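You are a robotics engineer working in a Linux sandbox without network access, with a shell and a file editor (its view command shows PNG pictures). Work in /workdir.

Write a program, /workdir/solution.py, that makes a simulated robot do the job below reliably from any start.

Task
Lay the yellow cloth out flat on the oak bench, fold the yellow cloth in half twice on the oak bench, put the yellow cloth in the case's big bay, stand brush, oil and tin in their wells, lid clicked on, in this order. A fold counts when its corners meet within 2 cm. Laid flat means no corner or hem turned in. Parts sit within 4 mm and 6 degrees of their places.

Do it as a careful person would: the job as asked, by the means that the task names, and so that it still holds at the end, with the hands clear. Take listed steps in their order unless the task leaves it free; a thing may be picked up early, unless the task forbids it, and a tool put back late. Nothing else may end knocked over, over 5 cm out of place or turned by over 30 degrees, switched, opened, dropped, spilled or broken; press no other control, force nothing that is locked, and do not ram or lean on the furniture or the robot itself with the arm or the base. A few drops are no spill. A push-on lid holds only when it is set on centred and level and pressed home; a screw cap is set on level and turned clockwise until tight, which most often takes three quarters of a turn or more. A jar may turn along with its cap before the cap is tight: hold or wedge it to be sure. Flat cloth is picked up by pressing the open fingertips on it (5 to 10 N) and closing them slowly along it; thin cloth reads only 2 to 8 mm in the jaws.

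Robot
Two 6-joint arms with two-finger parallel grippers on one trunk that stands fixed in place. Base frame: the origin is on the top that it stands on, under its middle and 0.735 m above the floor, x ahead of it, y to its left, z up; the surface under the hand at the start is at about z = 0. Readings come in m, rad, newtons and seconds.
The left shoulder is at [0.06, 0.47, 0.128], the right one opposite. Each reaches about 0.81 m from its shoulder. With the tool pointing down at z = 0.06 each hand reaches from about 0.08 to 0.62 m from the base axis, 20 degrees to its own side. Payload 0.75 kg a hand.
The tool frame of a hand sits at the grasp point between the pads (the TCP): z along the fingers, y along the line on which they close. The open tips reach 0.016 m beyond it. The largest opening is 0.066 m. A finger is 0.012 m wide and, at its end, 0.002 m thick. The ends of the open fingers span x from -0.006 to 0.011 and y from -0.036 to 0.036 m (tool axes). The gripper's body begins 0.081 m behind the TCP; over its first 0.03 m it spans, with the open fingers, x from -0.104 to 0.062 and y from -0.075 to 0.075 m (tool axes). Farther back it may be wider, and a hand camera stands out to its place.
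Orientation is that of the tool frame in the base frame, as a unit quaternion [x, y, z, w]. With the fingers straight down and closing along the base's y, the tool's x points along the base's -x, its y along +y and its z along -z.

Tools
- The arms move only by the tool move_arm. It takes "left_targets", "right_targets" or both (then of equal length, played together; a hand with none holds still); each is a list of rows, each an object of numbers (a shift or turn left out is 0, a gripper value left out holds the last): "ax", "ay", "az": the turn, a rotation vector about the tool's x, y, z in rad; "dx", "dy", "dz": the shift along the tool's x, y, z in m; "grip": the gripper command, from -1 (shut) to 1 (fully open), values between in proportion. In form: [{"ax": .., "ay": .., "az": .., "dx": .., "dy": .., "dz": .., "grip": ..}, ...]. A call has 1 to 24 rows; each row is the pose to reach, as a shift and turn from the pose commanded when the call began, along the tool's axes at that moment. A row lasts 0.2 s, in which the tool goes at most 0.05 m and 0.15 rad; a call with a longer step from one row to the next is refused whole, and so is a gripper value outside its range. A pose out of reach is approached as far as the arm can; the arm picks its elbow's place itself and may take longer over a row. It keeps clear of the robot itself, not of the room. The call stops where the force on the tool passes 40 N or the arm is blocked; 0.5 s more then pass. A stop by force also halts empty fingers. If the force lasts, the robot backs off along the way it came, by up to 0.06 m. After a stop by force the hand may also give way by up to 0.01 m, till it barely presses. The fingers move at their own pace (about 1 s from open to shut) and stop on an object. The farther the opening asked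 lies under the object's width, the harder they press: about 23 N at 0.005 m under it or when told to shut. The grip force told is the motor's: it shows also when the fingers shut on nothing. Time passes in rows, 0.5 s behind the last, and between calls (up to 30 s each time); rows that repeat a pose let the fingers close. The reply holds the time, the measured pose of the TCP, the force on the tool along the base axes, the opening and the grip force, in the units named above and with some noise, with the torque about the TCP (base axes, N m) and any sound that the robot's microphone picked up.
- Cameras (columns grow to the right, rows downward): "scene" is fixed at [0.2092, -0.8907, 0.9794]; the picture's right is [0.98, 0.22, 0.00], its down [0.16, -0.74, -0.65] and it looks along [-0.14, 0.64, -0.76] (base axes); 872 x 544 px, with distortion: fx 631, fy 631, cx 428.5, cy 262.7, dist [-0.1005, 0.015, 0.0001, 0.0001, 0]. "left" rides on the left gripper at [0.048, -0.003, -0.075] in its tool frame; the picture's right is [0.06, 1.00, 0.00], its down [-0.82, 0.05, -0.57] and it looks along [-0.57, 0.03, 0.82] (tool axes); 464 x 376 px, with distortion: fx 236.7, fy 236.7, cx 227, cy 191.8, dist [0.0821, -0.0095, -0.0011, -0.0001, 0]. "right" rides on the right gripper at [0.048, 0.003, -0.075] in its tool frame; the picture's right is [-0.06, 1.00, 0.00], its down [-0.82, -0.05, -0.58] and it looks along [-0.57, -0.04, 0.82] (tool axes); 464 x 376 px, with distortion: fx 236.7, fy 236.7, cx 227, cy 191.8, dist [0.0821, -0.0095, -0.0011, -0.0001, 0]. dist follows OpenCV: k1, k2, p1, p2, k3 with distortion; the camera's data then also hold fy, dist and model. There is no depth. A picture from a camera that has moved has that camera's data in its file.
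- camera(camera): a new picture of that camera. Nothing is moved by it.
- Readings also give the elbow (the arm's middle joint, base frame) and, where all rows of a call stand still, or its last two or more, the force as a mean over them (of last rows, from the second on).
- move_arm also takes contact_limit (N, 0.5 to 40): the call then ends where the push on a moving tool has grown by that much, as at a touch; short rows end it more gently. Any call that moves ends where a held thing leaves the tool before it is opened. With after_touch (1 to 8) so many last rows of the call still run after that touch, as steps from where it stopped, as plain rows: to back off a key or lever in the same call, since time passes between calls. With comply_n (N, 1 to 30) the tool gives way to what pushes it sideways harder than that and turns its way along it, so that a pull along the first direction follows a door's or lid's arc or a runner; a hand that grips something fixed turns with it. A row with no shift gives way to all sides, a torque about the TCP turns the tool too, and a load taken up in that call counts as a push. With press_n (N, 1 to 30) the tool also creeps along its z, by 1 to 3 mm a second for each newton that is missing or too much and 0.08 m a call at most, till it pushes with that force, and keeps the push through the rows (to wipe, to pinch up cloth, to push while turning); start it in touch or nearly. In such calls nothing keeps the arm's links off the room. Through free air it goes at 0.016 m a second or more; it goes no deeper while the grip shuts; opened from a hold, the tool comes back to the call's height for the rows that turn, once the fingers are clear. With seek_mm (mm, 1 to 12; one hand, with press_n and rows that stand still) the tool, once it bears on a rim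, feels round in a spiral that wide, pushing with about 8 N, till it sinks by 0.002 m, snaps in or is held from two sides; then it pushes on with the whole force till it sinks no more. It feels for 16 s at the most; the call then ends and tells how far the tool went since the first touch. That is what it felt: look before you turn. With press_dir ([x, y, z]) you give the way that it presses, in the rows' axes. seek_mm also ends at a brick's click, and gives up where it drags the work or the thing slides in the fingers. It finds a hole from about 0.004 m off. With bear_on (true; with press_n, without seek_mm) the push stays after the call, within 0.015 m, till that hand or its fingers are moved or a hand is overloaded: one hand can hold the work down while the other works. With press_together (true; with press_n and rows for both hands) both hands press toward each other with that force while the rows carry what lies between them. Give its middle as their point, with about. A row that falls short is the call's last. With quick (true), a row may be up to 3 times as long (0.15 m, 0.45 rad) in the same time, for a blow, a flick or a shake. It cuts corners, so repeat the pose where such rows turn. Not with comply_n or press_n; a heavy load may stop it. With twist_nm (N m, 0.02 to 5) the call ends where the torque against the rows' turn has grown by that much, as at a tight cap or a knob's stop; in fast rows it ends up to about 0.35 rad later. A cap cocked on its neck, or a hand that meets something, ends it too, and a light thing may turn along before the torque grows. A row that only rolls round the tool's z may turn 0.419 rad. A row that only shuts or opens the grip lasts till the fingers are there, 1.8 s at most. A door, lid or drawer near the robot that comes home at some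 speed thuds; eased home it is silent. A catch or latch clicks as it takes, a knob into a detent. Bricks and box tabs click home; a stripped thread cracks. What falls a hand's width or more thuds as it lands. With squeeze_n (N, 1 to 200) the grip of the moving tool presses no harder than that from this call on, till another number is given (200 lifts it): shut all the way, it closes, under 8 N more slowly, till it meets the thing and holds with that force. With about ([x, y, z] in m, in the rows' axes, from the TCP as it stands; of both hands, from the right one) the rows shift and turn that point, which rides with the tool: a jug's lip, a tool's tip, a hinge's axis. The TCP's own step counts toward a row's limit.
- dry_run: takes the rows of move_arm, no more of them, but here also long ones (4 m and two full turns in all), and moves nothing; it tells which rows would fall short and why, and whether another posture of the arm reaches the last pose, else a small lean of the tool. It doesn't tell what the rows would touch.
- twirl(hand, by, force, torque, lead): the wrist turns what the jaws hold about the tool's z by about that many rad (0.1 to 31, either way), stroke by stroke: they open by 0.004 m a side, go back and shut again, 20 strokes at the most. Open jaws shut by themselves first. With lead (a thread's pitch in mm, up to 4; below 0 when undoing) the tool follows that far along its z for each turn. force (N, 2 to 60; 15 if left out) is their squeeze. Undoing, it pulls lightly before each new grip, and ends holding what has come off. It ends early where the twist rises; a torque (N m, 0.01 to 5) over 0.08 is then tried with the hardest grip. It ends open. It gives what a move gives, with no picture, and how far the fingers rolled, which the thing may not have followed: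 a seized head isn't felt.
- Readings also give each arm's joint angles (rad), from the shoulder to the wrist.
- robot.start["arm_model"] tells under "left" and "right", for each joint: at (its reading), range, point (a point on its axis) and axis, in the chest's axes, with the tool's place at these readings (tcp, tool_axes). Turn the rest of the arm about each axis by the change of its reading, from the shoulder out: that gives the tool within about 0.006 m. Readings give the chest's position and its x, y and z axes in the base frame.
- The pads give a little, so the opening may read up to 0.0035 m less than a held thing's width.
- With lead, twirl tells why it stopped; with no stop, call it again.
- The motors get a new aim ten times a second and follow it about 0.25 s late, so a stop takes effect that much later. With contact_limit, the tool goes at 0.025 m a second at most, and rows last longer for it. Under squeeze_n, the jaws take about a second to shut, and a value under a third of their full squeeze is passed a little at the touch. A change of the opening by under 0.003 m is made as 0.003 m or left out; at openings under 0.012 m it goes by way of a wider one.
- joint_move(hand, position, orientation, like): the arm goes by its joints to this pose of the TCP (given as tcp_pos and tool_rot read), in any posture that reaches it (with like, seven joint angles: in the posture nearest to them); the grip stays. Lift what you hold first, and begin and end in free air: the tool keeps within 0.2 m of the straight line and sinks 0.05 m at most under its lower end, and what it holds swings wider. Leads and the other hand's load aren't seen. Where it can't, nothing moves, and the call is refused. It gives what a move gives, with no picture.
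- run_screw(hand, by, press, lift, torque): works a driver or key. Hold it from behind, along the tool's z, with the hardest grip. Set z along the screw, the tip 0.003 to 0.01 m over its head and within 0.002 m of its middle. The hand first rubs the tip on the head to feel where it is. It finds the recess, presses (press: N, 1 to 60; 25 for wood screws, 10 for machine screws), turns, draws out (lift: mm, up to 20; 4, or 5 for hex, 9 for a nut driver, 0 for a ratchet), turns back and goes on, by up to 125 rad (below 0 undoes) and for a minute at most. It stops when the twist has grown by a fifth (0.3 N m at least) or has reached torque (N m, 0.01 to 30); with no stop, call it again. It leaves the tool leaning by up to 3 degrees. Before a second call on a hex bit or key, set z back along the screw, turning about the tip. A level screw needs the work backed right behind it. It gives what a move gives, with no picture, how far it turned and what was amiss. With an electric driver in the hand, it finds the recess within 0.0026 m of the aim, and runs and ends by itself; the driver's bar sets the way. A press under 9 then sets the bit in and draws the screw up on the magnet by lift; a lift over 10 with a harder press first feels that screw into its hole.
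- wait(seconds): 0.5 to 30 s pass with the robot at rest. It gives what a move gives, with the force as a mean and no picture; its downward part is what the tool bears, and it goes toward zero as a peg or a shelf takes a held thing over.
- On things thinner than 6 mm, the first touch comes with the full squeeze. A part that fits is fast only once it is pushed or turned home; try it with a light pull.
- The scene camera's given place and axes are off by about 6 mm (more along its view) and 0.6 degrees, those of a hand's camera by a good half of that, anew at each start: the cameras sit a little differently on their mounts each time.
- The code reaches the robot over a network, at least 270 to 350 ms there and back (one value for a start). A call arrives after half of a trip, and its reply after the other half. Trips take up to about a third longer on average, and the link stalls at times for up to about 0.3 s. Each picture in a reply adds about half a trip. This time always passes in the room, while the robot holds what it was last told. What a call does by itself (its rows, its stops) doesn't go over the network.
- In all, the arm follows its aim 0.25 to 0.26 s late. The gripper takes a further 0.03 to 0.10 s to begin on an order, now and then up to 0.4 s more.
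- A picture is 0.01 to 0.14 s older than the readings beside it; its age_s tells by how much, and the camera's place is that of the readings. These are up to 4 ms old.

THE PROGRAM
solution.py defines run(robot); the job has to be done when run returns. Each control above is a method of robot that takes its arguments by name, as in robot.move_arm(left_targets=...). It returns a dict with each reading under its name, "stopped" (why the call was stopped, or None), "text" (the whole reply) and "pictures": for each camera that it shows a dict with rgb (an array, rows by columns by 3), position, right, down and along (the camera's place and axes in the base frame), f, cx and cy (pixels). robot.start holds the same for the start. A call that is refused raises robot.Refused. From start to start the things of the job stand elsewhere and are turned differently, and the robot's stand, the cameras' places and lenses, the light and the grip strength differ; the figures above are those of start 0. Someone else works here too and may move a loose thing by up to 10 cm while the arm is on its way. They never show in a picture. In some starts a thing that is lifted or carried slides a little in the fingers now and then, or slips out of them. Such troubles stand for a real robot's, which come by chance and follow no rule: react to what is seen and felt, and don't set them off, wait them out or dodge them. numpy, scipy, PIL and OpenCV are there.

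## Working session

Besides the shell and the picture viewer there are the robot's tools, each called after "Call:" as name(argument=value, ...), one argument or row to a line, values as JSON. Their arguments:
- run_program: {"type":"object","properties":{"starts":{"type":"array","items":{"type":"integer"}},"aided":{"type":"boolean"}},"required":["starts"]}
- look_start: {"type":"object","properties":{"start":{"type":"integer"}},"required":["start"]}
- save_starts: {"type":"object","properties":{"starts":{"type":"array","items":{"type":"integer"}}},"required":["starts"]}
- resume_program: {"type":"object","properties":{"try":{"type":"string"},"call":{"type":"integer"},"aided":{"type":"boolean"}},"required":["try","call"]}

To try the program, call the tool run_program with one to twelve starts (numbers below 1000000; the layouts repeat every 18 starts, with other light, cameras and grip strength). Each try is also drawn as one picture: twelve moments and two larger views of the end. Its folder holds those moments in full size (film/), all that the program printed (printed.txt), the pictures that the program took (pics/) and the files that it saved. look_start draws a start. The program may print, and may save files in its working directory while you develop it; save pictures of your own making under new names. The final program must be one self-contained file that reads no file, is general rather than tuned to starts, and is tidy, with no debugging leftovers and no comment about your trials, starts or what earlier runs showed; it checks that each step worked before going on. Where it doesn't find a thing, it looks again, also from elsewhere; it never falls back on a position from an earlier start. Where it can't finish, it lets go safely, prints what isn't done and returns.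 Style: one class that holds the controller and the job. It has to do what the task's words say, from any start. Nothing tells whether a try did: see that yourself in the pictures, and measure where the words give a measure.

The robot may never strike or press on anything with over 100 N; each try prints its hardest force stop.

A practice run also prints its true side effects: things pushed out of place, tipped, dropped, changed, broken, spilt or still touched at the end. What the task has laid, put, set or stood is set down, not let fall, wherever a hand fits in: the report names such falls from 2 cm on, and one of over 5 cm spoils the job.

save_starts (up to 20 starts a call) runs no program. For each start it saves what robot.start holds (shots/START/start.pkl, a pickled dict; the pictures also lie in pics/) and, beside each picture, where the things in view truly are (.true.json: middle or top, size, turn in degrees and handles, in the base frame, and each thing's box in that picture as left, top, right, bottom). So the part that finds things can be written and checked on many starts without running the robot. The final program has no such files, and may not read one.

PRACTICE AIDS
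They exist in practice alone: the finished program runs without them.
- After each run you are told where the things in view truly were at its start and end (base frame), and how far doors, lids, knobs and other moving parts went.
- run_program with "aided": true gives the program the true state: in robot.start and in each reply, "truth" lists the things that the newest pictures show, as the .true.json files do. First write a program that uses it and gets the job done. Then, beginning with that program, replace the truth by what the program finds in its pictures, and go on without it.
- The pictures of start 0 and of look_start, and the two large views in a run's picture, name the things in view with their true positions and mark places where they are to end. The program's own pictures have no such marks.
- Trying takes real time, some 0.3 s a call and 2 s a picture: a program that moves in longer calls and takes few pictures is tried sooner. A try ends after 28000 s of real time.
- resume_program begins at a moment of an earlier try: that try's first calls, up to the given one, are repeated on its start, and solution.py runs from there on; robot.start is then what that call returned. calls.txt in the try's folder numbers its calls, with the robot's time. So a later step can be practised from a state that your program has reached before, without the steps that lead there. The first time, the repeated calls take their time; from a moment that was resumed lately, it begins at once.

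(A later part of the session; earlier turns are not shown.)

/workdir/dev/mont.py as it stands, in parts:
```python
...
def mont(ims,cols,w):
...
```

View /workdir/tmp/a.png

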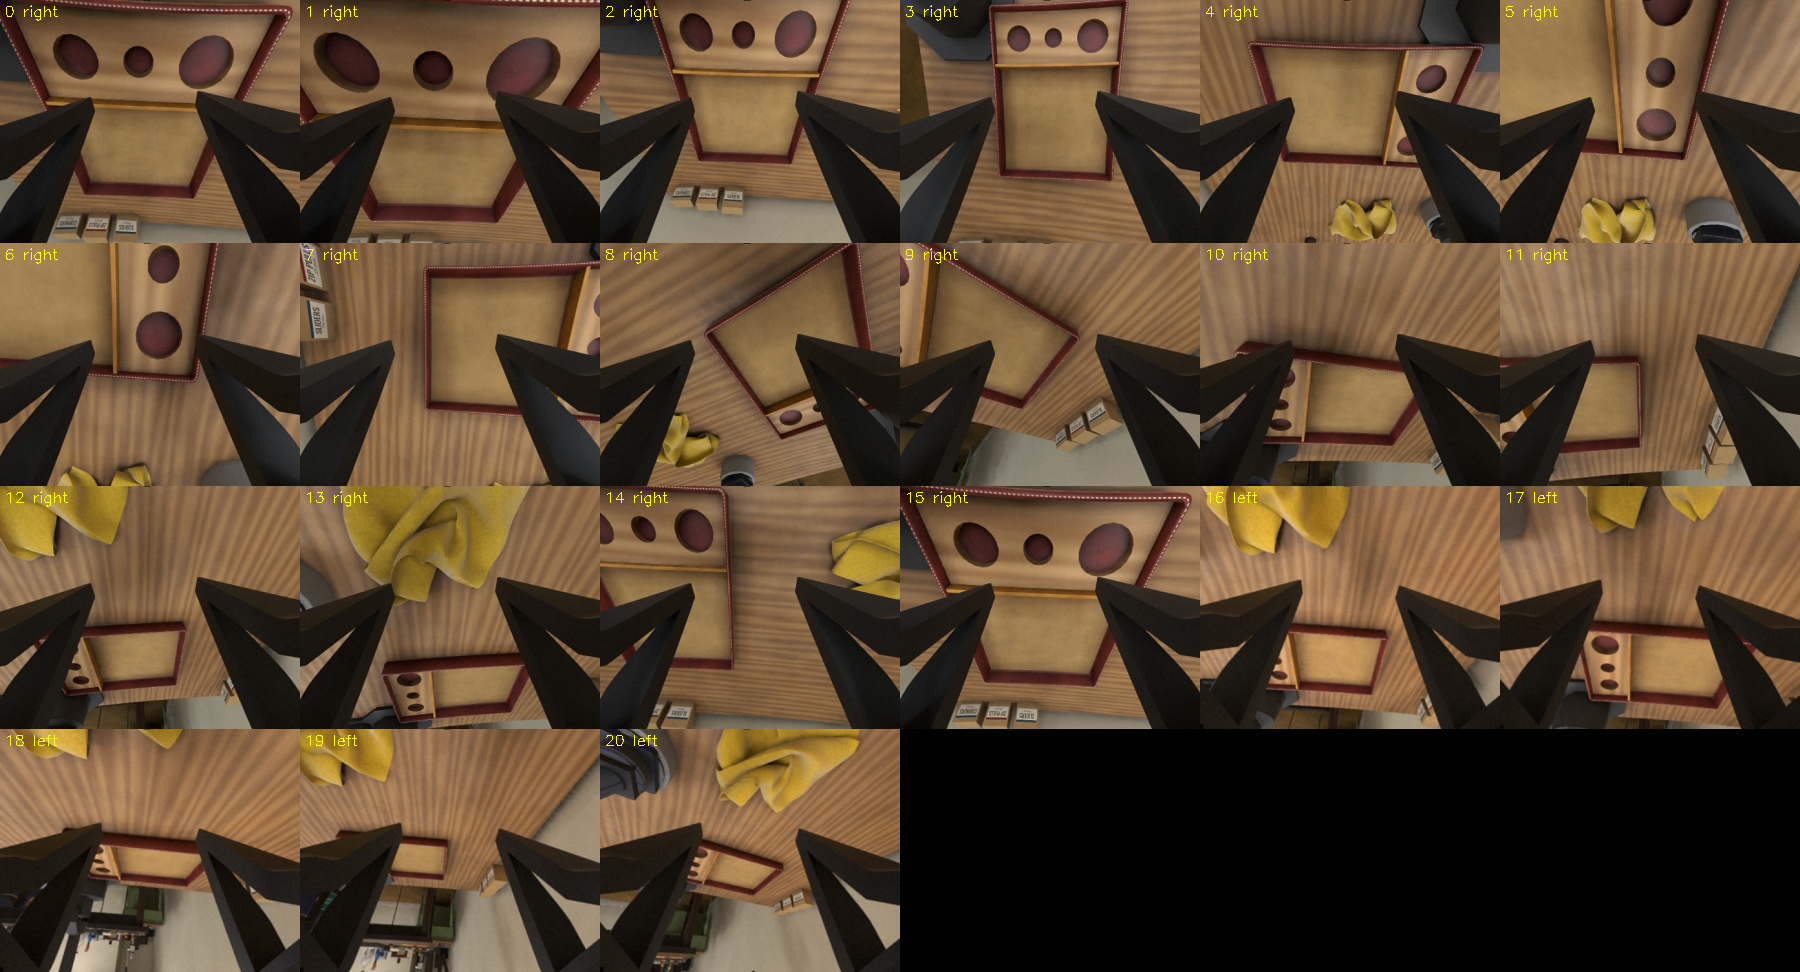

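```bash
cd /workdir; cat > dev/cam.py <<'EOF'
import numpy as np, cv2
from scipy.spatial.transform import Rotation as Rot
class Cam:
    def __init__(s,p):
        s.rgb=p['rgb']; s.p=np.array(p['position'],float)
        R=np.column_stack([p['right'],p['down'],p['along']]); s.R=Rot.from_matrix(R).as_matrix()
        s.K=np.array([[p['f'],0,p['cx']],[0,p.get('fy',p['f']),p['cy']],[0,0,1.]]); s.D=np.array(p.get('dist',np.zeros(5)),float)
    def moved(s,x):
        import copy; c=copy.copy(s); c.R=Rot.from_rotvec(x[:3]).as_matrix()@s.R; c.p=s.p+x[3:6]; return c
    def proj(s,X):
        X=np.asarray(X,float); q=(X-s.p)@s.R; z=np.maximum(q[...,2],1e-3); x=q[...,0]/z; y=q[...,1]/z
        r2=np.minimum(x*x+y*y,3.0); k1,k2,p1,p2,k3=s.D; k=1+r2*(k1+r2*(k2+r2*k3))
        u=x*k+2*p1*x*y+p2*(r2+2*x*x); v=y*k+p1*(r2+2*y*y)+2*p2*x*y
        return np.stack([s.K[0,0]*u+s.K[0,2],s.K[1,1]*v+s.K[1,2]],-1)
    def rays(s,uv):
        n=cv2.undistortPoints(np.asarray(uv,float).reshape(-1,1,2),s.K,s.D).reshape(-1,2)
        return np.c_[n,np.ones(len(n))]@s.R.T
    def onz(s,uv,z):
        r=s.rays(uv); return s.p+r*((z-s.p[2])/r[:,2])[:,None]
    def top(s,x0,x1,y0,y1,res,z=0,img=None):
        X,Y=np.meshgrid(np.arange(x1,x0,-res),np.arange(y1,y0,-res),indexing='ij')
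        uv=s.proj(np.stack([X,Y,np.full_like(X,z)],-1)).astype(np.float32)
        return cv2.remap(s.rgb if img is None else img,uv[...,0],uv[...,1],cv2.INTER_LINEAR)
EOF
cat > dev/t1.py <<'EOF'
import sys,pickle; sys.path.insert(0,'/workdir/dev')
from cam import *; from mont import mont
def rect(x0,x1,y0,y1,z,n=30):
    c=np.array([[x0,y0,z],[x1,y0,z],[x1,y1,z],[x0,y1,z],[x0,y0,z]]); return np.vstack([np.linspace(c[i],c[i+1],n) for i in range(4)])
ims=[]
for run in ['005_start0','005_start1','005_start2']:
  L=pickle.load(open(f'runs/{run}/log.pkl','rb'))['log']
  for i in [0,3,4,17]:
    c=Cam(L[i]['pic']); im=cv2.resize(c.rgb[...,::-1],None,fx=2,fy=2)
    for u,v in c.proj(rect(.08,.4,-.406,-.174,.032)): cv2.circle(im,(int(u*2),int(v*2)),2,(0,255,0),-1)
    ims.append((im,f'{run} {i}'))
cv2.imwrite('tmp/a.png',mont(ims,4,464))
EOF
python3 dev/t1.py
```

```text
(no output)
```

View /workdir/tmp/a.png

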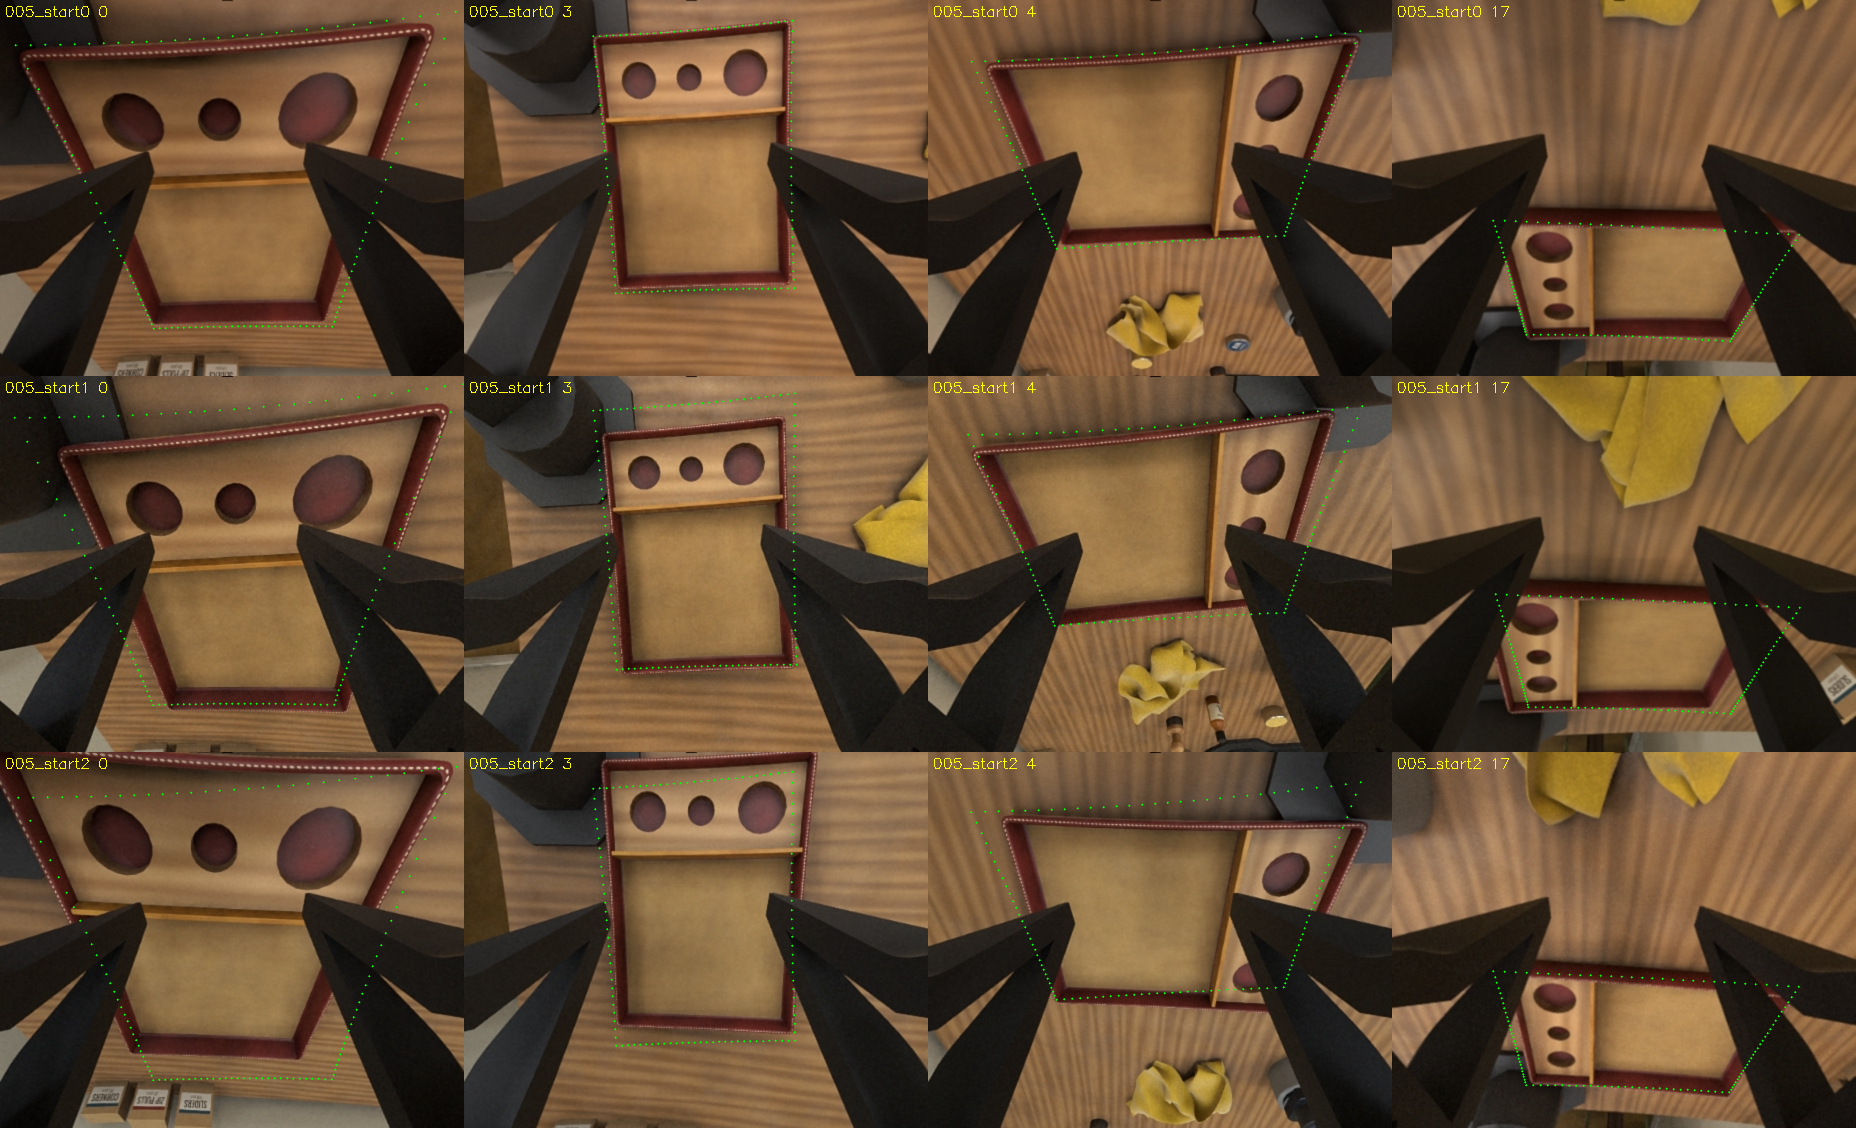

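```bash
cd /workdir; cat > dev/casefit.py <<'EOF'
import sys,pickle; sys.path.insert(0,'/workdir/dev')
from cam import *; from mont import mont
from scipy.optimize import least_squares
from scipy.ndimage import map_coordinates
np.set_printoptions(precision=4, suppress=True, linewidth=180)
# params: L/2,W/2,wall,H,floor,block h,well x, y1,y2,y3,r1,r2,r3
M0=np.array([.16,.116,.006,.032,.005,.02,-.11,-.068,-.008,.062,.0235,.0175,.0285])
C0=np.array([.24,-.29,0])
def model(M,eye):
    a,b,w,H,f,h,wx=M[:7]; e=eye-C0; P=[];Q=[]   # P point, Q point a bit towards the bright side
    def seg(p,q,n,k):
        t=np.linspace(0,1,k)[:,None]; X=np.array(p)*(1-t)+np.array(q)*t; P.append(X); Q.append((np.tile(np.array(q,float)-p,(k,1)),np.tile(n,(k,1))))
    for s in(1,-1):
        z=0 if s*e[0]>a else H; seg([s*a,-b+.015,z],[s*a,b-.015,z],[s,0,0],20)
        z=0 if s*e[1]>b else H; seg([-a+.015,s*b,z],[a-.015,s*b,z],[0,s,0],28)
        z=(f if s>0 else h) if s*e[0]<a-w else H; seg([s*(a-w),-b+.03,z],[s*(a-w),b-.03,z],[-s,0,0],16)
        vis=s*e[1]<b-w
        seg([-.03,s*(b-w),f if vis else H],[a-.03,s*(b-w),f if vis else H],[0,-s,0],16)
        seg([-a+.02,s*(b-w),h if vis else H],[-.08,s*(b-w),h if vis else H],[0,-s,0],6)
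    t=np.linspace(0,2*np.pi,24,endpoint=False); n=np.c_[np.cos(t),np.sin(t),0*t]
    for y,r in zip(M[7:10],M[10:13]): P.append([wx,y,h]+r*n); Q.append((np.c_[-n[:,1],n[:,0],n[:,2]],n))
    return np.vstack(P)+C0,np.vstack([q[0] for q in Q]),np.vstack([q[1] for q in Q])
def prep(c):
    f=c.rgb.astype(np.float32); b=cv2.GaussianBlur(f,(0,0),0.7)
    R,G,B=b[...,0],b[...,1],b[...,2]
    c.G=np.log(G+8); c.red=((R-G)>0.25*R)&((G-B)<0.35*(R-G))&(R>35)
    c.black=cv2.dilate(cv2.morphologyEx(((R<60)&(R-G<0.28*R+3)).astype(np.uint8),cv2.MORPH_OPEN,np.ones((5,5))),np.ones((7,7)))>0
def measure(c,cc,M,rng):
    P,T,N=model(M,cc.p); u=cc.proj(P); T=T/np.linalg.norm(T,axis=1)[:,None]
    t=cc.proj(P+T*1e-3)-u; t/=np.linalg.norm(t,axis=1)[:,None]+1e-9; n=np.c_[-t[:,1],t[:,0]]; n*=np.sign(((cc.proj(P+N*1e-3)-u)*n).sum(1))[:,None]
    s=np.arange(-rng,rng+.1,.5); S=u[:,None]+n[:,None]*s[None,:,None]
    smp=lambda im,S: map_coordinates(im,[S[...,1],S[...,0]],order=1,mode='nearest')
    g=smp(c.G,S+n[:,None])-smp(c.G,S-n[:,None])
    g=g*(1-smp(c.black.astype(np.float32),S))
    if rng>4: g=g*(smp(c.red.astype(np.float32),S+n[:,None]*3)<.5)*(np.maximum.reduce([smp(c.red.astype(np.float32),S-n[:,None]*k) for k in(2,4,7)])>.5)
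    k=g.argmax(1); i=np.arange(len(k)); kk=np.clip(k,1,len(s)-2); a,b,cq=g[i,kk-1],g[i,kk],g[i,kk+1]
    off=s[kk]+.5*np.clip(.5*(a-cq)/np.minimum(a-2*b+cq,-1e-6),-1,1)
    H,W=c.G.shape; ok=(g[i,k]>.1)&(u[:,0]>3)&(u[:,0]<W-4)&(u[:,1]>3)&(u[:,1]<H-4)&(k==kk)&((P-cc.p)@cc.R[:,2]>.02)
    return ok,u+n*off[:,None],n
def fit(c,M,x=None,rs=(40,25,15,8,4,3)):
    x=np.zeros(6) if x is None else x
    for r in rs:
        cc=c.moved(x); ok,uv,n=measure(c,cc,M,r); P=model(M,cc.p)[0]
        f=lambda x: np.r_[((c.moved(x).proj(P)-uv)*n).sum(1)[ok],x[:3]/.06*r/4,x[3:]/.02*r/4]
        s=least_squares(f,x,loss='cauchy',f_scale=max(.5,r/6),x_scale=.01); x=s.x
    res=s.fun[:-6]
    return x,(abs(res)<1).sum(),ok.sum(),np.median(abs(res))
if __name__=='__main__':
    D=[]
    for run in sys.argv[1:]:
        for i,e in enumerate(pickle.load(open(f'runs/{run}/log.pkl','rb'))['log']):
            c=Cam(e['pic']); prep(c); D.append([run,i,e,c,None])
    M=M0.copy()
    for it in range(3):
        for d in D:
            o=fit(d[3],M) if d[4] is None or it==1 else fit(d[3],M,d[4],(4,3))
            d[4]=o[0]; d[5:]=[o[1:]]
        G=[d for d in D if d[5][0]>90 and d[5][0]>.6*d[5][1]]
        for _ in range(3):
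            ms=[measure(d[3],d[3].moved(d[4]),M,4) for d in G]
            def f(v):
                m=M.copy(); m[2:]=v[:11]; m[3]=.032; o=[]
                for j,d in enumerate(G):
                    ok,uv,n=ms[j]; o.append(((d[3].moved(v[11+6*j:17+6*j]).proj(model(m,d[3].moved(d[4]).p)[0])-uv)*n).sum(1)[ok])
                return np.concatenate(o)
            import scipy.sparse as sp
            S=sp.hstack([np.ones((sum(m[0].sum() for m in ms),11)),sp.block_diag([np.ones((m[0].sum(),6)) for m in ms])])
            s=least_squares(f,np.r_[M[2:],np.concatenate([d[4] for d in G])],loss='cauchy',f_scale=.6,x_scale=.01,jac_sparsity=S,max_nfev=12)
            M[2:]=s.x[:11]; M[3]=.032
            for j,d in enumerate(G): d[4]=s.x[11+6*j:17+6*j]
        print(len(G),M,np.median(abs(s.fun)))
    out=[]
    for run,i,e,c,x,q in D:
        h=e['cam']; p=np.array(e['r'][h+'_tcp_pos']); R=Rot.from_quat(e['r'][h+'_tool_rot']).as_matrix(); Rx=Rot.from_rotvec(x[:3]).as_matrix()
        dp=c.p+x[3:]+Rx@(p-c.p)-p
        if run==sys.argv[-1] or i<4: print(run[-2:],i,h[0],q[0],q[1],f'{q[2]:.2f}','rot',np.degrees(x[:3]).round(1),'tool',np.degrees(R.T@x[:3]).round(1),'dtcp',(dp*1000).round(1))
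        out.append(dict(run=run,i=i,h=h,x=x,q=q,r=e['r'],p=c.p,R=c.R))
    pickle.dump(out,open('tmp/fits.pkl','wb'))
EOF
time python3 dev/casefit.py 005_start0 005_start1 005_start2
```

```text
21 [ 0.16    0.116   0.0046  0.032   0.0055  0.0206 -0.112  -0.0703 -0.0055  0.0656  0.0217  0.0158  0.0272] 0.45816314660130486
52 [ 0.16    0.116   0.0041  0.032   0.0059  0.021  -0.1124 -0.0699 -0.0053  0.066   0.0217  0.0158  0.0271] 0.36214614076297647
52 [ 0.16    0.116   0.0038  0.032   0.0059  0.0213 -0.1127 -0.0696 -0.005   0.0662  0.0217  0.0158  0.0271] 0.3349143781535906
t0 0 r 154 192 0.39 rot [ 0.7 -0.4  0.3] tool [-0.7 -0.4 -0.3] dtcp [-4.7  2.2  7.2]
t0 1 r 127 160 0.40 rot [ 0.7 -0.5  0.4] tool [-0.7 -0.5 -0.4] dtcp [-4.4  2.2  6. ]
t0 2 r 142 199 0.26 rot [ 0.5 -0.5  0. ] tool [-0.5 -0.5 -0. ] dtcp [-3.8  2.4  8.8]
t0 3 r 156 223 0.30 rot [-0.2 -0.6 -0.2] tool [ 0.1 -0.6  0.2] dtcp [0.9 1.2 8.9]
t1 0 r 166 188 0.30 rot [-1.3  2.6 -2.1] tool [1.3 2.6 2.1] dtcp [-8.2 -3.9 13.3]
t1 1 r 130 168 0.48 rot [-0.9  2.3 -2.4] tool [0.9 2.3 2.4] dtcp [-7.9 -4.9 11.9]
t1 2 r 158 191 0.19 rot [-1.3  2.7 -1.7] tool [1.3 2.7 1.7] dtcp [-8.3 -2.8 14.7]
t1 3 r 178 216 0.31 rot [-0.   2.8 -1. ] tool [-0.4  2.8  0.8] dtcp [ 1.6 -0.5 22. ]
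t2 0 r 158 183 0.32 rot [ 0.6 -4.5  5.8] tool [-0.6 -4.6 -5.7] dtcp [5.9 5.4 2.9]
t2 1 r 115 141 0.35 rot [ 0.1 -4.   6.5] tool [-0.1 -4.  -6.6] dtcp [4.2 6.  2.4]
t2 2 r 133 182 0.30 rot [-0.3 -4.5  4.3] tool [ 0.3 -4.6 -4.2] dtcp [7.8 5.7 4.5]
t2 3 r 171 218 0.31 rot [-2.1 -3.4  3.3] tool [ 3.5 -3.5 -1.8] dtcp [ 4.1  0.6 -0.7]
t2 4 r 147 156 0.23 rot [-3.3 -3.4  4.3] tool [ 3.4  3.4 -4.2] dtcp [ 4.1 -6.3  4.3]
t2 5 r 87 105 0.25 rot [ 0.1 -4.6  5.4] tool [ 4.7 -0.  -5.3] dtcp [4.9 2.2 2.8]
t2 6 r 67 85 0.42 rot [ 1.9 -5.3  5.8] tool [ 7.  -1.8 -3.6] dtcp [0.6 3.4 4.8]
t2 7 r 117 121 0.31 rot [-2.2 -3.7  4.9] tool [ 5.1  2.3 -3.3] dtcp [ 4.2 -0.3 10.7]
t2 8 r 129 153 0.32 rot [-4.8 -4.4  4.7] tool [-2.   6.4 -4.5] dtcp [-1.1  8.   6.2]
t2 9 r 70 76 0.23 rot [-0.8 -5.1  4.4] tool [-4.1 -3.4 -4.3] dtcp [3.9 1.9 5.8]
t2 10 r 113 123 0.23 rot [-0.1 -4.4  4.9] tool [-4.3 -0.9 -4.9] dtcp [6.  7.7 4.4]
t2 11 r 85 88 0.14 rot [ 3.5 -4.7  3.4] tool [-4.1  3.5 -4.1] dtcp [ 7.6 -0.1 43.8]
t2 12 r 132 156 0.35 rot [-1.4 -3.5  2.8] tool [-3.5 -1.5 -2.8] dtcp [ 8.  15.5 -0.1]
t2 13 r 185 231 0.41 rot [-0.2 -3.7  3.5] tool [-3.8 -0.2 -3.5] dtcp [ 4.5 17.   3.1]
t2 14 r 120 131 0.35 rot [ 0.  -3.9  4.5] tool [ 0.8 -4.  -4.2] dtcp [5.6 9.8 3.4]
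t2 15 r 163 189 0.33 rot [ 0.7 -4.5  5.7] tool [-0.6 -4.6 -5.7] dtcp [5.6 4.8 2.8]
t2 16 l 126 134 0.24 rot [6.2 0.6 2.1] tool [ 0.6  6.2 -2.1] dtcp [-28.8  29.   79.9]
t2 17 l 149 184 0.39 rot [ 1.5  2.7 -0.7] tool [2.7 1.6 0.7] dtcp [ 7.9 13.9 19.2]
t2 18 l 110 128 0.24 rot [3.2 1.2 2.6] tool [-0.1  3.2 -2.9] dtcp [-33.1  52.8  47. ]
t2 19 l 82 99 0.33 rot [ 5.  -1.4  4.9] tool [-2.9  4.9 -4.2] dtcp [-59.9  60.2 102.5]
t2 20 l 119 158 0.52 rot [0.4 2.9 0.5] tool [ 2.3  1.4 -1.3] dtcp [ 2.1 22.  10.5]
real	0m46.792s
user	0m43.531s
sys	0m0.233s
```

```bash
cd /workdir; cat > dev/kin.py <<'EOF'
import numpy as np
from scipy.spatial.transform import Rotation as Rot
IDX=[0,1,3,4,5,6]
class Arm:
    def __init__(s,m,chest):
        s.at=np.array(m['at'])[IDX]; s.pt=np.array(m['point'])[IDX]+chest; s.ax=np.array(m['axis'])[IDX]; s.ax/=np.linalg.norm(s.ax,axis=1)[:,None]
        s.p=np.array(m['tcp'])+chest; s.R=Rot.from_matrix(np.array(m['tool_axes']).T).as_matrix()
    def fk(s,q):
        R=np.eye(3); t=np.zeros(3); P=[];A=[]
        Rs=Rot.from_rotvec(s.ax*(q-s.at)[:,None]).as_matrix()
        for j in range(6):
            P.append(R@s.pt[j]+t); A.append(R@s.ax[j])
            t=t+R@(s.pt[j]-Rs[j]@s.pt[j]); R=R@Rs[j]
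        return R@s.p+t,R@s.R,np.array(P),np.array(A)
    def torque(s,q):
        p,R,P,A=s.fk(q)
        ms=[(1,0.8,(P[1]+P[2])/2),(2,0.8,P[2]*.6+P[4]*.4),(3,0.4,P[2]*.15+P[4]*.85),(5,0.9,p-0.11*R[:,2]-0.0*R[:,0])]
        return np.array([sum(A[j]@np.cross(c-P[j],[0,0,-9.81*m]) for k,m,c in ms if k>=j) for j in range(6)])
EOF
cat > dev/t2.py <<'EOF'
from casefit import *; from kin import *
M=np.array([.16,.116,.0038,.032,.0059,.0213,-.1127,-.0696,-.005,.0662,.0217,.0158,.0271])
F=pickle.load(open('tmp/fits.pkl','rb'))
for run in ['005_start0','005_start1','005_start2']:
    LL=pickle.load(open(f'runs/{run}/log.pkl','rb')); L=LL['log']; arm=Arm(LL['start']['arm_model']['right'],np.array(LL['start']['chest position']))
    D=[]
    for f in F:
        if f['run']!=run or f['h']!='right' or f['q'][0]<.6*f['q'][1] or f['q'][0]<60: continue
        c=Cam(L[f['i']]['pic']); prep(c); cc=c.moved(f['x']); ok,uv,n=measure(c,cc,M,3); P=model(M,cc.p)[0]
        r0=((cc.proj(P)-uv)*n).sum(1); ok&=abs(r0)<1.2
        q=np.array(f['r']['right_joint angles'])[IDX]; p,R,_,_=arm.fk(q)
        D.append((f['i'],c,P[ok],uv[ok],n[ok],q,p,R,arm.torque(q),f))
    print(run,'fk err',np.abs([d[6]-d[9]['r']['right_tcp_pos'] for d in D]).max(0)*1000)
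    def cams(v,d):
        i,c,P,uv,n,q,p,R,tq,f=d
        p2,R2,_,_=arm.fk(q+v[:6]+v[6:12]*tq); dR=R2@R.T
        cp=p2+dR@(c.p-p)+R2@v[15:18]; cR=Rot.from_rotvec(R2@v[12:15]).as_matrix()@dR
        return np.r_[Rot.from_matrix(cR).as_rotvec(),cp-c.p]
    for name,sig in [('off',np.r_[[.05]*6,[1e-6]*6,[.006]*3,[.003]*3]),('off+sag',np.r_[[.05]*6,[.02]*6,[.006]*3,[.003]*3])]:
        def res(v): return [((d[1].moved(cams(v,d)).proj(d[2])-d[3])*d[4]).sum(1) for d in D]
        s=least_squares(lambda v:np.r_[np.concatenate(res(v)),v/sig*3],np.zeros(18),x_scale=sig)
        v=s.x; print(name,'off',np.degrees(v[:6]).round(2),'sag',np.degrees(v[6:12]).round(2),'mount',np.degrees(v[12:15]).round(2),(v[15:]*1000).round(1))
        print('   rms',[(d[0],round(float(np.sqrt((r**2).mean())),1)) for d,r in zip(D,res(v))])
EOF
cd /workdir; PYTHONPATH=dev python3 dev/t2.py
```

```text
Traceback (most recent call last):
  File "/workdir/dev/t2.py", line 1, in <module>
    from casefit import *; from kin import *
    ^^^^^^^^^^^^^^^^^^^^^
  File "/workdir/dev/casefit.py", line 2, in <module>
    from cam import *; from mont import mont
    ^^^^^^^^^^^^^^^^^
  File "/workdir/dev/cam.py", line 1, in <module>
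    import numpy as np, cv2
ModuleNotFoundError: No module named 'cv2'
```

```bash
cd /workdir; python3 dev/t2.py
```

```text
005_start0 fk err [0.5159 0.3752 0.5751]
off off [ 0.52 -0.47  0.4  -0.4  -0.97  0.23] sag [ 0. -0. -0. -0. -0. -0.] mount [0.23 0.28 0.02] [ 3.8  1.6 -8. ]
   rms [(0, 0.9), (1, 1.3), (2, 1.1), (3, 1.1), (4, 0.7), (5, 1.7), (6, 2.0), (7, 2.0), (8, 2.0), (9, 1.2), (10, 0.6), (11, 1.8), (12, 1.2), (13, 0.9), (14, 1.3), (15, 0.7)]
off+sag off [ 0.6  -0.03  0.92 -0.46 -1.03  0.31] sag [ 0.   -0.05 -0.13 -0.6  -0.27 -0.  ] mount [0.27 0.3  0.01] [ 3.6  1.9 -9. ]
   rms [(0, 1.0), (1, 1.1), (2, 1.1), (3, 1.3), (4, 0.8), (5, 1.6), (6, 2.0), (7, 1.7), (8, 2.1), (9, 1.0), (10, 0.6), (11, 1.7), (12, 1.1), (13, 1.0), (14, 1.0), (15, 0.8)]
005_start1 fk err [0.5625 0.5465 0.2979]
off off [-1.54 -0.41  0.38  1.67  1.13  0.16] sag [ 0. -0. -0. -0. -0. -0.] mount [0.4  0.39 0.04] [  7.2   1.  -12.9]
   rms [(0, 1.0), (1, 1.6), (2, 0.9), (3, 1.1), (4, 1.1), (5, 1.7), (6, 3.0), (7, 1.8), (8, 2.2), (9, 2.4), (10, 1.6), (11, 2.9), (12, 1.8), (13, 1.9), (14, 1.3), (15, 1.0)]
off+sag off [-1.4   1.02  1.51  1.58  0.68  0.32] sag [-0.   -0.14 -0.26 -1.52 -1.84  0.  ] mount [0.5  0.33 0.02] [  7.1   1.7 -17. ]
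   rms [(0, 0.7), (1, 1.9), (2, 1.0), (3, 1.2), (4, 1.0), (5, 1.6), (6, 2.1), (7, 1.5), (8, 2.2), (9, 1.6), (10, 1.3), (11, 2.0), (12, 1.5), (13, 1.9), (14, 1.1), (15, 0.8)]
005_start2 fk err [0.6634 0.4513 0.6319]
off off [ 2.13 -0.29 -0.   -4.4  -1.41 -2.06] sag [-0. -0. -0. -0.  0.  0.] mount [ 0.02  0.02 -0.04] [ 1.9  3.2 -2.2]
   rms [(0, 0.6), (1, 1.9), (2, 0.9), (3, 1.2), (4, 0.7), (5, 2.1), (6, 2.7), (7, 2.0), (8, 2.0), (9, 2.3), (10, 0.5), (11, 1.8), (12, 1.3), (13, 1.3), (14, 1.8), (15, 0.8)]
off+sag off [ 2.23 -0.01  0.71 -4.46 -1.18 -1.99] sag [ 0.   -0.04 -0.22 -0.13  0.35  0.  ] mount [ 0.04  0.12 -0.05] [ 1.5  3.4 -1.9]
   rms [(0, 0.7), (1, 1.4), (2, 0.9), (3, 1.3), (4, 0.7), (5, 2.1), (6, 2.5), (7, 1.8), (8, 2.0), (9, 2.4), (10, 0.6), (11, 1.7), (12, 1.4), (13, 1.5), (14, 1.6), (15, 0.9)]
```

```bash
cd /workdir; cat > dev/t3.py <<'EOF'
from casefit import *; from kin import *
M=np.array([.16,.116,.0038,.032,.0059,.0213,-.1127,-.0696,-.005,.0662,.0217,.0158,.0271])
F=pickle.load(open('tmp/fits.pkl','rb'))
G=dict(off=[.05]*6,mr=[.006]*3,mt=[.004]*3,sag=[.02]*6,back=[.01]*6,base=[.01]*3,baser=[.01]*3,link=[.005]*3,foc=[.02]*3,gain=[.02]*6,sgn=[.02]*6,tool=[.03]*3+[.01]*3)
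for run in ['005_start0','005_start1','005_start2']:
    LL=pickle.load(open(f'runs/{run}/log.pkl','rb')); L=LL['log']; arm=Arm(LL['start']['arm_model']['right'],np.array(LL['start']['chest position']))
    D=[]
    for f in F:
        if f['run']!=run or f['h']!='right' or f['q'][0]<.6*f['q'][1] or f['q'][0]<60: continue
        c=Cam(L[f['i']]['pic']); prep(c); cc=c.moved(f['x']); ok,uv,n=measure(c,cc,M,3); P=model(M,cc.p)[0]
        r0=((cc.proj(P)-uv)*n).sum(1); ok&=abs(r0)<1.2
        q=np.array(f['r']['right_joint angles'])[IDX]; p,R,_,_=arm.fk(q)
        qp=np.array((L[f['i']-1]['r'] if f['i'] else LL['start'])['right_joint angles'])[IDX]
        D.append((f['i'],c,P[ok],uv[ok],n[ok],q,p,R,arm.torque(q),np.clip((q-qp)/.03,-1,1),r0[ok]))
    print(run,'floor',np.sqrt(np.mean(np.concatenate([d[10] for d in D])**2)))
    def one(v,d):
        i,c,P,uv,n,q,p,R,tq,sg,_=d
        p2,R2,J,_=arm.fk(q+v['off']+v['sag']*tq+v['back']*sg+v['gain']*(q-arm.at)+v['sgn']*np.tanh(tq/.05))
        u=lambda a:a/np.linalg.norm(a)
        p2=p2+v['link'][0]*u(J[2]-J[1])+v['link'][1]*u(J[4]-J[2])+v['link'][2]*R2[:,2]
        Rb=Rot.from_rotvec(v['baser']).as_matrix(); p2=J[0]+Rb@(p2-J[0])+v['base']; R2=Rb@R2
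        dR=R2@R.T
        cp=p2+dR@(c.p-p)+R2@v['mt']; cR=Rot.from_rotvec(R2@v['mr']).as_matrix()@dR
        w=c.moved(np.r_[Rot.from_matrix(cR).as_rotvec(),cp-c.p]).proj(P); w=w+(w-c.K[:2,2])*v['foc'][0]+v['foc'][1:]*200
        return ((w-uv)*n).sum(1)
    for names in ['','back','base','baser','link','foc','gain','sgn','back base','back sag','back link','back foc','back gain','back sag link foc base']:
        act=['off','mr','mt']+names.split(); sig=np.concatenate([G[k] for k in act])
        def un(x):
            v={k:np.zeros(len(G[k])) for k in G}; j=0
            for k in act: v[k]=x[j:j+len(G[k])]; j+=len(G[k])
            return v
        s=least_squares(lambda x:np.r_[np.concatenate([one(un(x),d) for d in D]),x/sig*2],np.zeros(len(sig)),x_scale=sig)
        v=un(s.x); print(f'  {names:10s} rms {np.sqrt(np.mean(s.fun[:-len(sig)]**2)):.2f}',*[f'{k} {(v[k]*1000).round(0)}' for k in ['mt']+names.split()])
EOF
python3 dev/t3.py
```

```text
005_start0 floor 0.4398805040377422
             rms 1.29 mt [ 4.  2. -8.]
  back       rms 1.25 mt [ 4.  1. -8.] back [2. 1. 1. 1. 0. 0.]
  base       rms 1.21 mt [ 3.  1. -5.] base [-2. -0.  3.]
  baser      rms 1.25 mt [ 3.  1. -8.] baser [-15.   1.   0.]
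  link       rms 1.18 mt [ 3.  2. -2.] link [ 4.  2. -3.]
  foc        rms 1.26 mt [ 3.  2. -7.] foc [-12.   3. -13.]
  gain       rms 1.01 mt [ 3.  2. -5.] gain [17. 17. 15. 13.  9. -0.]
  sgn        rms 1.29 mt [ 4.  2. -9.] sgn [-0. -1.  1. -1. -1. -0.]
  back base  rms 1.16 mt [ 3.  1. -3.] back [ 1. -0.  1.  0. -0. -0.] base [-3. -0.  5.]
  back sag   rms 1.21 mt [  4.   2. -10.] back [ 2.  1. -0.  0. -0.  0.] sag [  0.  -1.  -0. -13. -13.   0.]
  back link  rms 1.09 mt [ 3.  2. -1.] back [ 2.  2. -1.  1. -1.  1.] link [ 5.  2. -2.]
  back foc   rms 1.23 mt [ 3.  2. -7.] back [ 2.  0. -0.  1. -0.  0.] foc [ -9.   3. -14.]
  back gain  rms 0.95 mt [ 3.  2. -5.] back [ 1.  1. -2.  2. -2.  2.] gain [16. 17. 17.  8. 13. -0.]
  back sag link foc base rms 0.78 mt [2. 1. 0.] back [ 1. -2. -3.  1. -3.  0.] sag [-0.  2. -3.  5.  4. -0.] link [7. 8. 0.] foc [ 5.  1. -5.] base [-5. -2.  3.]
005_start1 floor 0.44397352247282323
             rms 1.70 mt [  7.   1. -13.]
  back       rms 1.66 mt [  7.   1. -14.] back [-1. -1.  0.  1.  1. -1.]
  base       rms 1.23 mt [  9.   3. -10.] base [ 6. -2.  4.]
  baser      rms 1.67 mt [  7.   2. -13.] baser [  1. -10.  -1.]
  link       rms 1.34 mt [ 6.  2. -3.] link [ 7.  5. -4.]
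  foc        rms 1.59 mt [  4.   1. -10.] foc [-26.  -2.  -6.]
  gain       rms 1.42 mt [  7.   2. -12.] gain [-4. 10. 15. 15. 10. -0.]
  sgn        rms 1.61 mt [  8.   2. -15.] sgn [-0. -0.  2. -3. -6.  0.]
  back base  rms 1.20 mt [ 9.  3. -9.] back [ 1. -1.  1.  0.  0. -0.] base [ 6. -3.  6.]
  back sag   rms 1.31 mt [  7.   2. -14.] back [  0. -11.  -3.   2.  -3.  -0.] sag [  0.   0. -25. -11. -11.   0.]
  back link  rms 1.25 mt [ 6.  2. -4.] back [ 0. -0. -4.  1. -2. -1.] link [ 8.  7. -6.]
  back foc   rms 1.51 mt [  3.   2. -11.] back [-2. -2. -2.  1. -1. -2.] foc [-36.   3. -15.]
  back gain  rms 1.37 mt [  8.   2. -11.] back [ 1. -2. -2.  2. -2. -1.] gain [-5. 13. 19.  8. 12.  1.]
  back sag link foc base rms 0.81 mt [ 7.  3. -2.] back [ 0. -5. -3.  1. -3. -0.] sag [ -0.   3. -11.   7.  11.  -0.] link [ 8.  7. -3.] foc [0. 4. 1.] base [ 4. -3.  1.]
005_start2 floor 0.4411564652521172
             rms 1.49 mt [ 2.  3. -2.]
  back       rms 1.43 mt [ 2.  3. -2.] back [2. 2. 2. 0. 2. 1.]
  base       rms 1.22 mt [ 1.  2. -1.] base [-5.  3.  3.]
  baser      rms 1.41 mt [ 2.  2. -2.] baser [-20.   8.   1.]
  link       rms 1.42 mt [ 1.  4. -1.] link [ 2.  3. -1.]
  foc        rms 1.47 mt [ 2.  3. -1.] foc [ -3.   1. -11.]
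  gain       rms 1.24 mt [ 1.  3. -1.] gain [20. 13. 13. 14. 15.  0.]
  sgn        rms 1.48 mt [ 2.  3. -2.] sgn [-0. -1. -0.  0.  2.  1.]
  back base  rms 1.18 mt [1. 2. 1.] back [ 1.  1.  2.  0.  1. -0.] base [-5.  2.  3.]
  back sag   rms 1.39 mt [ 2.  3. -4.] back [ 2.  5.  2. -0.  2.  1.] sag [  0.  -2.   6. -13. -10.  -0.]
  back link  rms 1.36 mt [ 1.  3. -0.] back [2. 2. 0. 0. 0. 1.] link [ 3.  3. -1.]
  back foc   rms 1.42 mt [ 3.  3. -2.] back [2. 2. 2. 0. 1. 1.] foc [ 5. -1. -5.]
  back gain  rms 1.21 mt [ 1.  3. -2.] back [-0.  2.  0.  0. -0.  2.] gain [21. 10. 12. 12. 16. -1.]
  back sag link foc base rms 0.81 mt [0. 2. 3.] back [ 1. -3. -2.  1. -2. -0.] sag [ 0.  4. -9. 16. 30.  0.] link [ 8. 10.  4.] foc [16. -0.  8.] base [-7.  1.  4.]
```

```bash
cd /workdir; sed -i 's/c.G=np.log(G+8)/c.G=G\/60/' dev/casefit.py; cat > dev/t4.py <<'EOF'
from casefit import *; from kin import *
import scipy.sparse as sp
M=np.array([.16,.116,.005,.032,.0059,.0213,-.1127,-.0696,-.005,.0662,.0217,.0158,.0271])
F=pickle.load(open('tmp/fits.pkl','rb'))
G=dict(off=[.05]*6,mr=[.006]*3,mt=[.004]*3,sag=[.02]*6,back=[.01]*6,base=[.01]*3,baser=[.01]*3,link=[.005]*3,foc=[.02]*3,gain=[.02]*6,sgn=[.02]*6)
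RR=[]
for run in ['005_start0','005_start1','005_start2']:
    LL=pickle.load(open(f'runs/{run}/log.pkl','rb')); L=LL['log']; arm=Arm(LL['start']['arm_model']['right'],np.array(LL['start']['chest position']))
    D=[]
    for f in F:
        if f['run']!=run or f['h']!='right' or f['q'][0]<.6*f['q'][1] or f['q'][0]<60: continue
        c=Cam(L[f['i']]['pic']); prep(c); x=fit(c,M,f['x'],(4,3))[0]; cc=c.moved(x); ok,uv,n=measure(c,cc,M,3); P=model(M,cc.p)[0]
        r0=((cc.proj(P)-uv)*n).sum(1); ok&=abs(r0)<1.5
        q=np.array(f['r']['right_joint angles'])[IDX]; p,R,_,_=arm.fk(q)
        qp=np.array((L[f['i']-1]['r'] if f['i'] else LL['start'])['right_joint angles'])[IDX]
        P0=model(M,cc.p)[0]; dP=np.stack([(model(M+np.eye(13)[k]*1e-6,cc.p)[0]-P0)/1e-6 for k in range(13)],-1)
        D.append((f['i'],c,P0[ok],uv[ok],n[ok],q,p,R,arm.torque(q),np.clip((q-qp)/.03,-1,1),dP[ok]))
    RR.append((arm,D))
def one(v,d,arm,dM):
        i,c,P,uv,n,q,p,R,tq,sg,dP=d
        p2,R2,J,_=arm.fk(q+v['off']+v['sag']*tq+v['back']*sg+v['gain']*(q-arm.at)+v['sgn']*np.tanh(tq/.05))
        u=lambda a:a/np.linalg.norm(a)
        p2=p2+v['link'][0]*u(J[2]-J[1])+v['link'][1]*u(J[4]-J[2])+v['link'][2]*R2[:,2]
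        Rb=Rot.from_rotvec(v['baser']).as_matrix(); p2=J[0]+Rb@(p2-J[0])+v['base']; R2=Rb@R2
        dR=R2@R.T
        cp=p2+dR@(c.p-p)+R2@v['mt']; cR=Rot.from_rotvec(R2@v['mr']).as_matrix()@dR
        w=c.moved(np.r_[Rot.from_matrix(cR).as_rotvec(),cp-c.p]).proj(P+dP@dM[:13]); w=w+(w-c.K[:2,2])*v['foc'][0]+v['foc'][1:]*200
        return ((w-uv)*n).sum(1)+dM[13]*200
for names in ['','base','link','gain','back','sag','base link','base gain','base back','base sag','base foc']:
    act=['off','mr','mt']+names.split(); sig=np.concatenate([G[k] for k in act]); n=len(sig)
    def un(x):
        v={k:np.zeros(len(G[k])) for k in G}; j=0
        for k in act: v[k]=x[j:j+len(G[k])]; j+=len(G[k])
        return v
    def f(x):
        return np.concatenate([np.r_[np.concatenate([one(un(x[14+j*n:14+j*n+n]),d,arm,x[:14]) for d in D]),x[14+j*n:14+j*n+n]/sig*2] for j,(arm,D) in enumerate(RR)])
    ms=[sum(len(d[2]) for d in D)+n for a,D in RR]
    s=least_squares(f,np.zeros(14+3*n),x_scale=np.r_[[.003]*14,np.tile(sig,3)],max_nfev=6)
    print(f'{names:10s} rms {np.sqrt(np.mean(s.fun**2)):.2f}',((M+s.x[:13])*1000).round(1),round(s.x[13]*200,2))
    for j in range(3):
        v=un(s.x[14+j*n:14+j*n+n]); print('      ',*[f'{k} {(v[k]*1000).round(0)}' for k in ['mt']+names.split()])
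EOF
time python3 dev/t4.py
```

```text
           rms 1.20 [ 158.   113.5    3.9   30.     2.7   18.8 -111.5  -68.    -4.8   64.9   21.7   15.9   26.8] -0.16
       mt [ 1.  2. -2.]
       mt [ 5.  1. -7.]
       mt [-0.  3.  4.]
base       rms 0.78 [ 157.9  113.4    4.1   30.8    3.4   19.5 -111.5  -68.    -4.7   64.9   21.7   15.9   26.9] -0.24
       mt [ 1.  1. -1.] base [-2.  0.  1.]
       mt [ 7.  3. -7.] base [ 7. -2.  1.]
       mt [-1.  2.  3.] base [-4.  3.  0.]
link       rms 1.14 [ 158.3  113.8    4.    29.3    2.    18.4 -111.7  -68.1   -4.7   65.1   21.7   15.9   26.8] -0.11
       mt [ 2.  2. -1.] link [-0.  0. -1.]
       mt [ 4.  1. -2.] link [ 3.  3. -3.]
       mt [-0.  3.  0.] link [-2.  1.  1.]
gain       rms 1.09 [ 157.9  113.5    4.    29.5    2.3   18.4 -111.4  -67.9   -4.7   64.9   21.6   15.9   26.8] -0.14
       mt [1. 1. 1.] gain [ 4.  3. -0. -1. -6. -1.]
       mt [ 5.  2. -5.] gain [-18. -11.  -2.  -4.  -9.  -1.]
       mt [-1.  2.  5.] gain [ 8. -1. -3. -0. -2. -0.]
back       rms 1.16 [ 157.9  113.4    4.    30.     2.7   18.9 -111.4  -67.9   -4.7   64.9   21.7   15.9   26.8] -0.16
       mt [ 2.  2. -1.] back [ 1.  1. -1.  0. -2. -0.]
       mt [ 5.  1. -7.] back [-1. -2. -1.  1. -1. -0.]
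       mt [-0.  3.  5.] back [ 1.  1. -0. -0. -1.  0.]
sag        rms 1.14 [ 158.2  113.7    4.    30.4    3.    19.3 -111.6  -68.1   -4.7   65.1   21.7   15.9   26.8] -0.17
       mt [ 2.  2. -2.] sag [ 0.  0. -1. -1.  6. -0.]
       mt [  5.   1. -10.] sag [  0.  -2.  -2. -16. -23.   0.]
       mt [-0.  3.  5.] sag [ 0.  0. -2.  6. 16.  0.]
base link  rms 0.77 [ 158.   113.5    4.1   30.7    3.2   19.5 -111.6  -68.    -4.7   65.    21.8   16.    26.9] -0.24
       mt [ 1.  1. -0.] base [-2.  0.  2.] link [ 0.  1. -1.]
       mt [ 7.  3. -3.] base [ 7. -2.  1.] link [ 0.  0. -4.]
       mt [-1.  2.  1.] base [-4.  3.  2.] link [-1.  1.  2.]
base gain  rms 0.75 [ 157.2  113.     4.1   30.7    3.5   19.6 -111.1  -67.7   -4.7   64.7   21.6   15.9   26.7] -0.22
       mt [1. 1. 2.] base [-1.  1.  1.] gain [ -2.   0.  -4.  -4. -10.  -1.]
       mt [ 6.  2. -4.] base [ 7. -2.  1.] gain [ -4.  -0.  -3.  -5. -10.  -1.]
       mt [-2.  2.  6.] base [-3.  5.  1.] gain [  5.   5.  -4.  -5. -11.  -0.]
base back  rms 0.74 [ 157.5  113.2    4.1   31.7    4.2   20.3 -111.3  -67.8   -4.6   64.8   21.7   15.9   26.8] -0.25
       mt [ 1.  1. -1.] base [-1.  1.  1.] back [ 1.  0. -2.  1. -2. -0.]
       mt [ 6.  2. -6.] base [ 7. -1.  2.] back [ 1. -0. -2.  0. -2. -0.]
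       mt [-1.  2.  3.] base [-4.  3.  1.] back [ 0.  1. -1.  0. -1.  0.]
base sag   rms 0.77 [ 157.6  113.3    4.1   30.7    3.3   19.4 -111.4  -68.    -4.7   64.8   21.7   15.9   26.8] -0.23
       mt [ 1.  1. -1.] base [-1.  1.  0.] sag [-0.  0. -1. -1.  4. -0.]
       mt [ 6.  2. -4.] base [ 7. -1.  3.] sag [-0.  0. -0.  8. 10.  0.]
       mt [-2.  2.  6.] base [-4.  4.  1.] sag [ 0.  1. -4.  8. 19. -0.]
base foc   rms 0.77 [ 157.8  113.3    4.1   31.     3.4   19.6 -111.5  -68.    -4.7   64.9   21.8   16.    26.9] -0.26
       mt [ 1.  1. -1.] base [-2.  0.  1.] foc [ 1. -3.  1.]
       mt [ 6.  2. -7.] base [ 7. -2.  1.] foc [-0. -3.  3.]
       mt [-0.  2.  3.] base [-4.  3.  0.] foc [ 8. -2.  4.]
real	1m1.128s
user	1m10.345s
sys	0m0.307s
```

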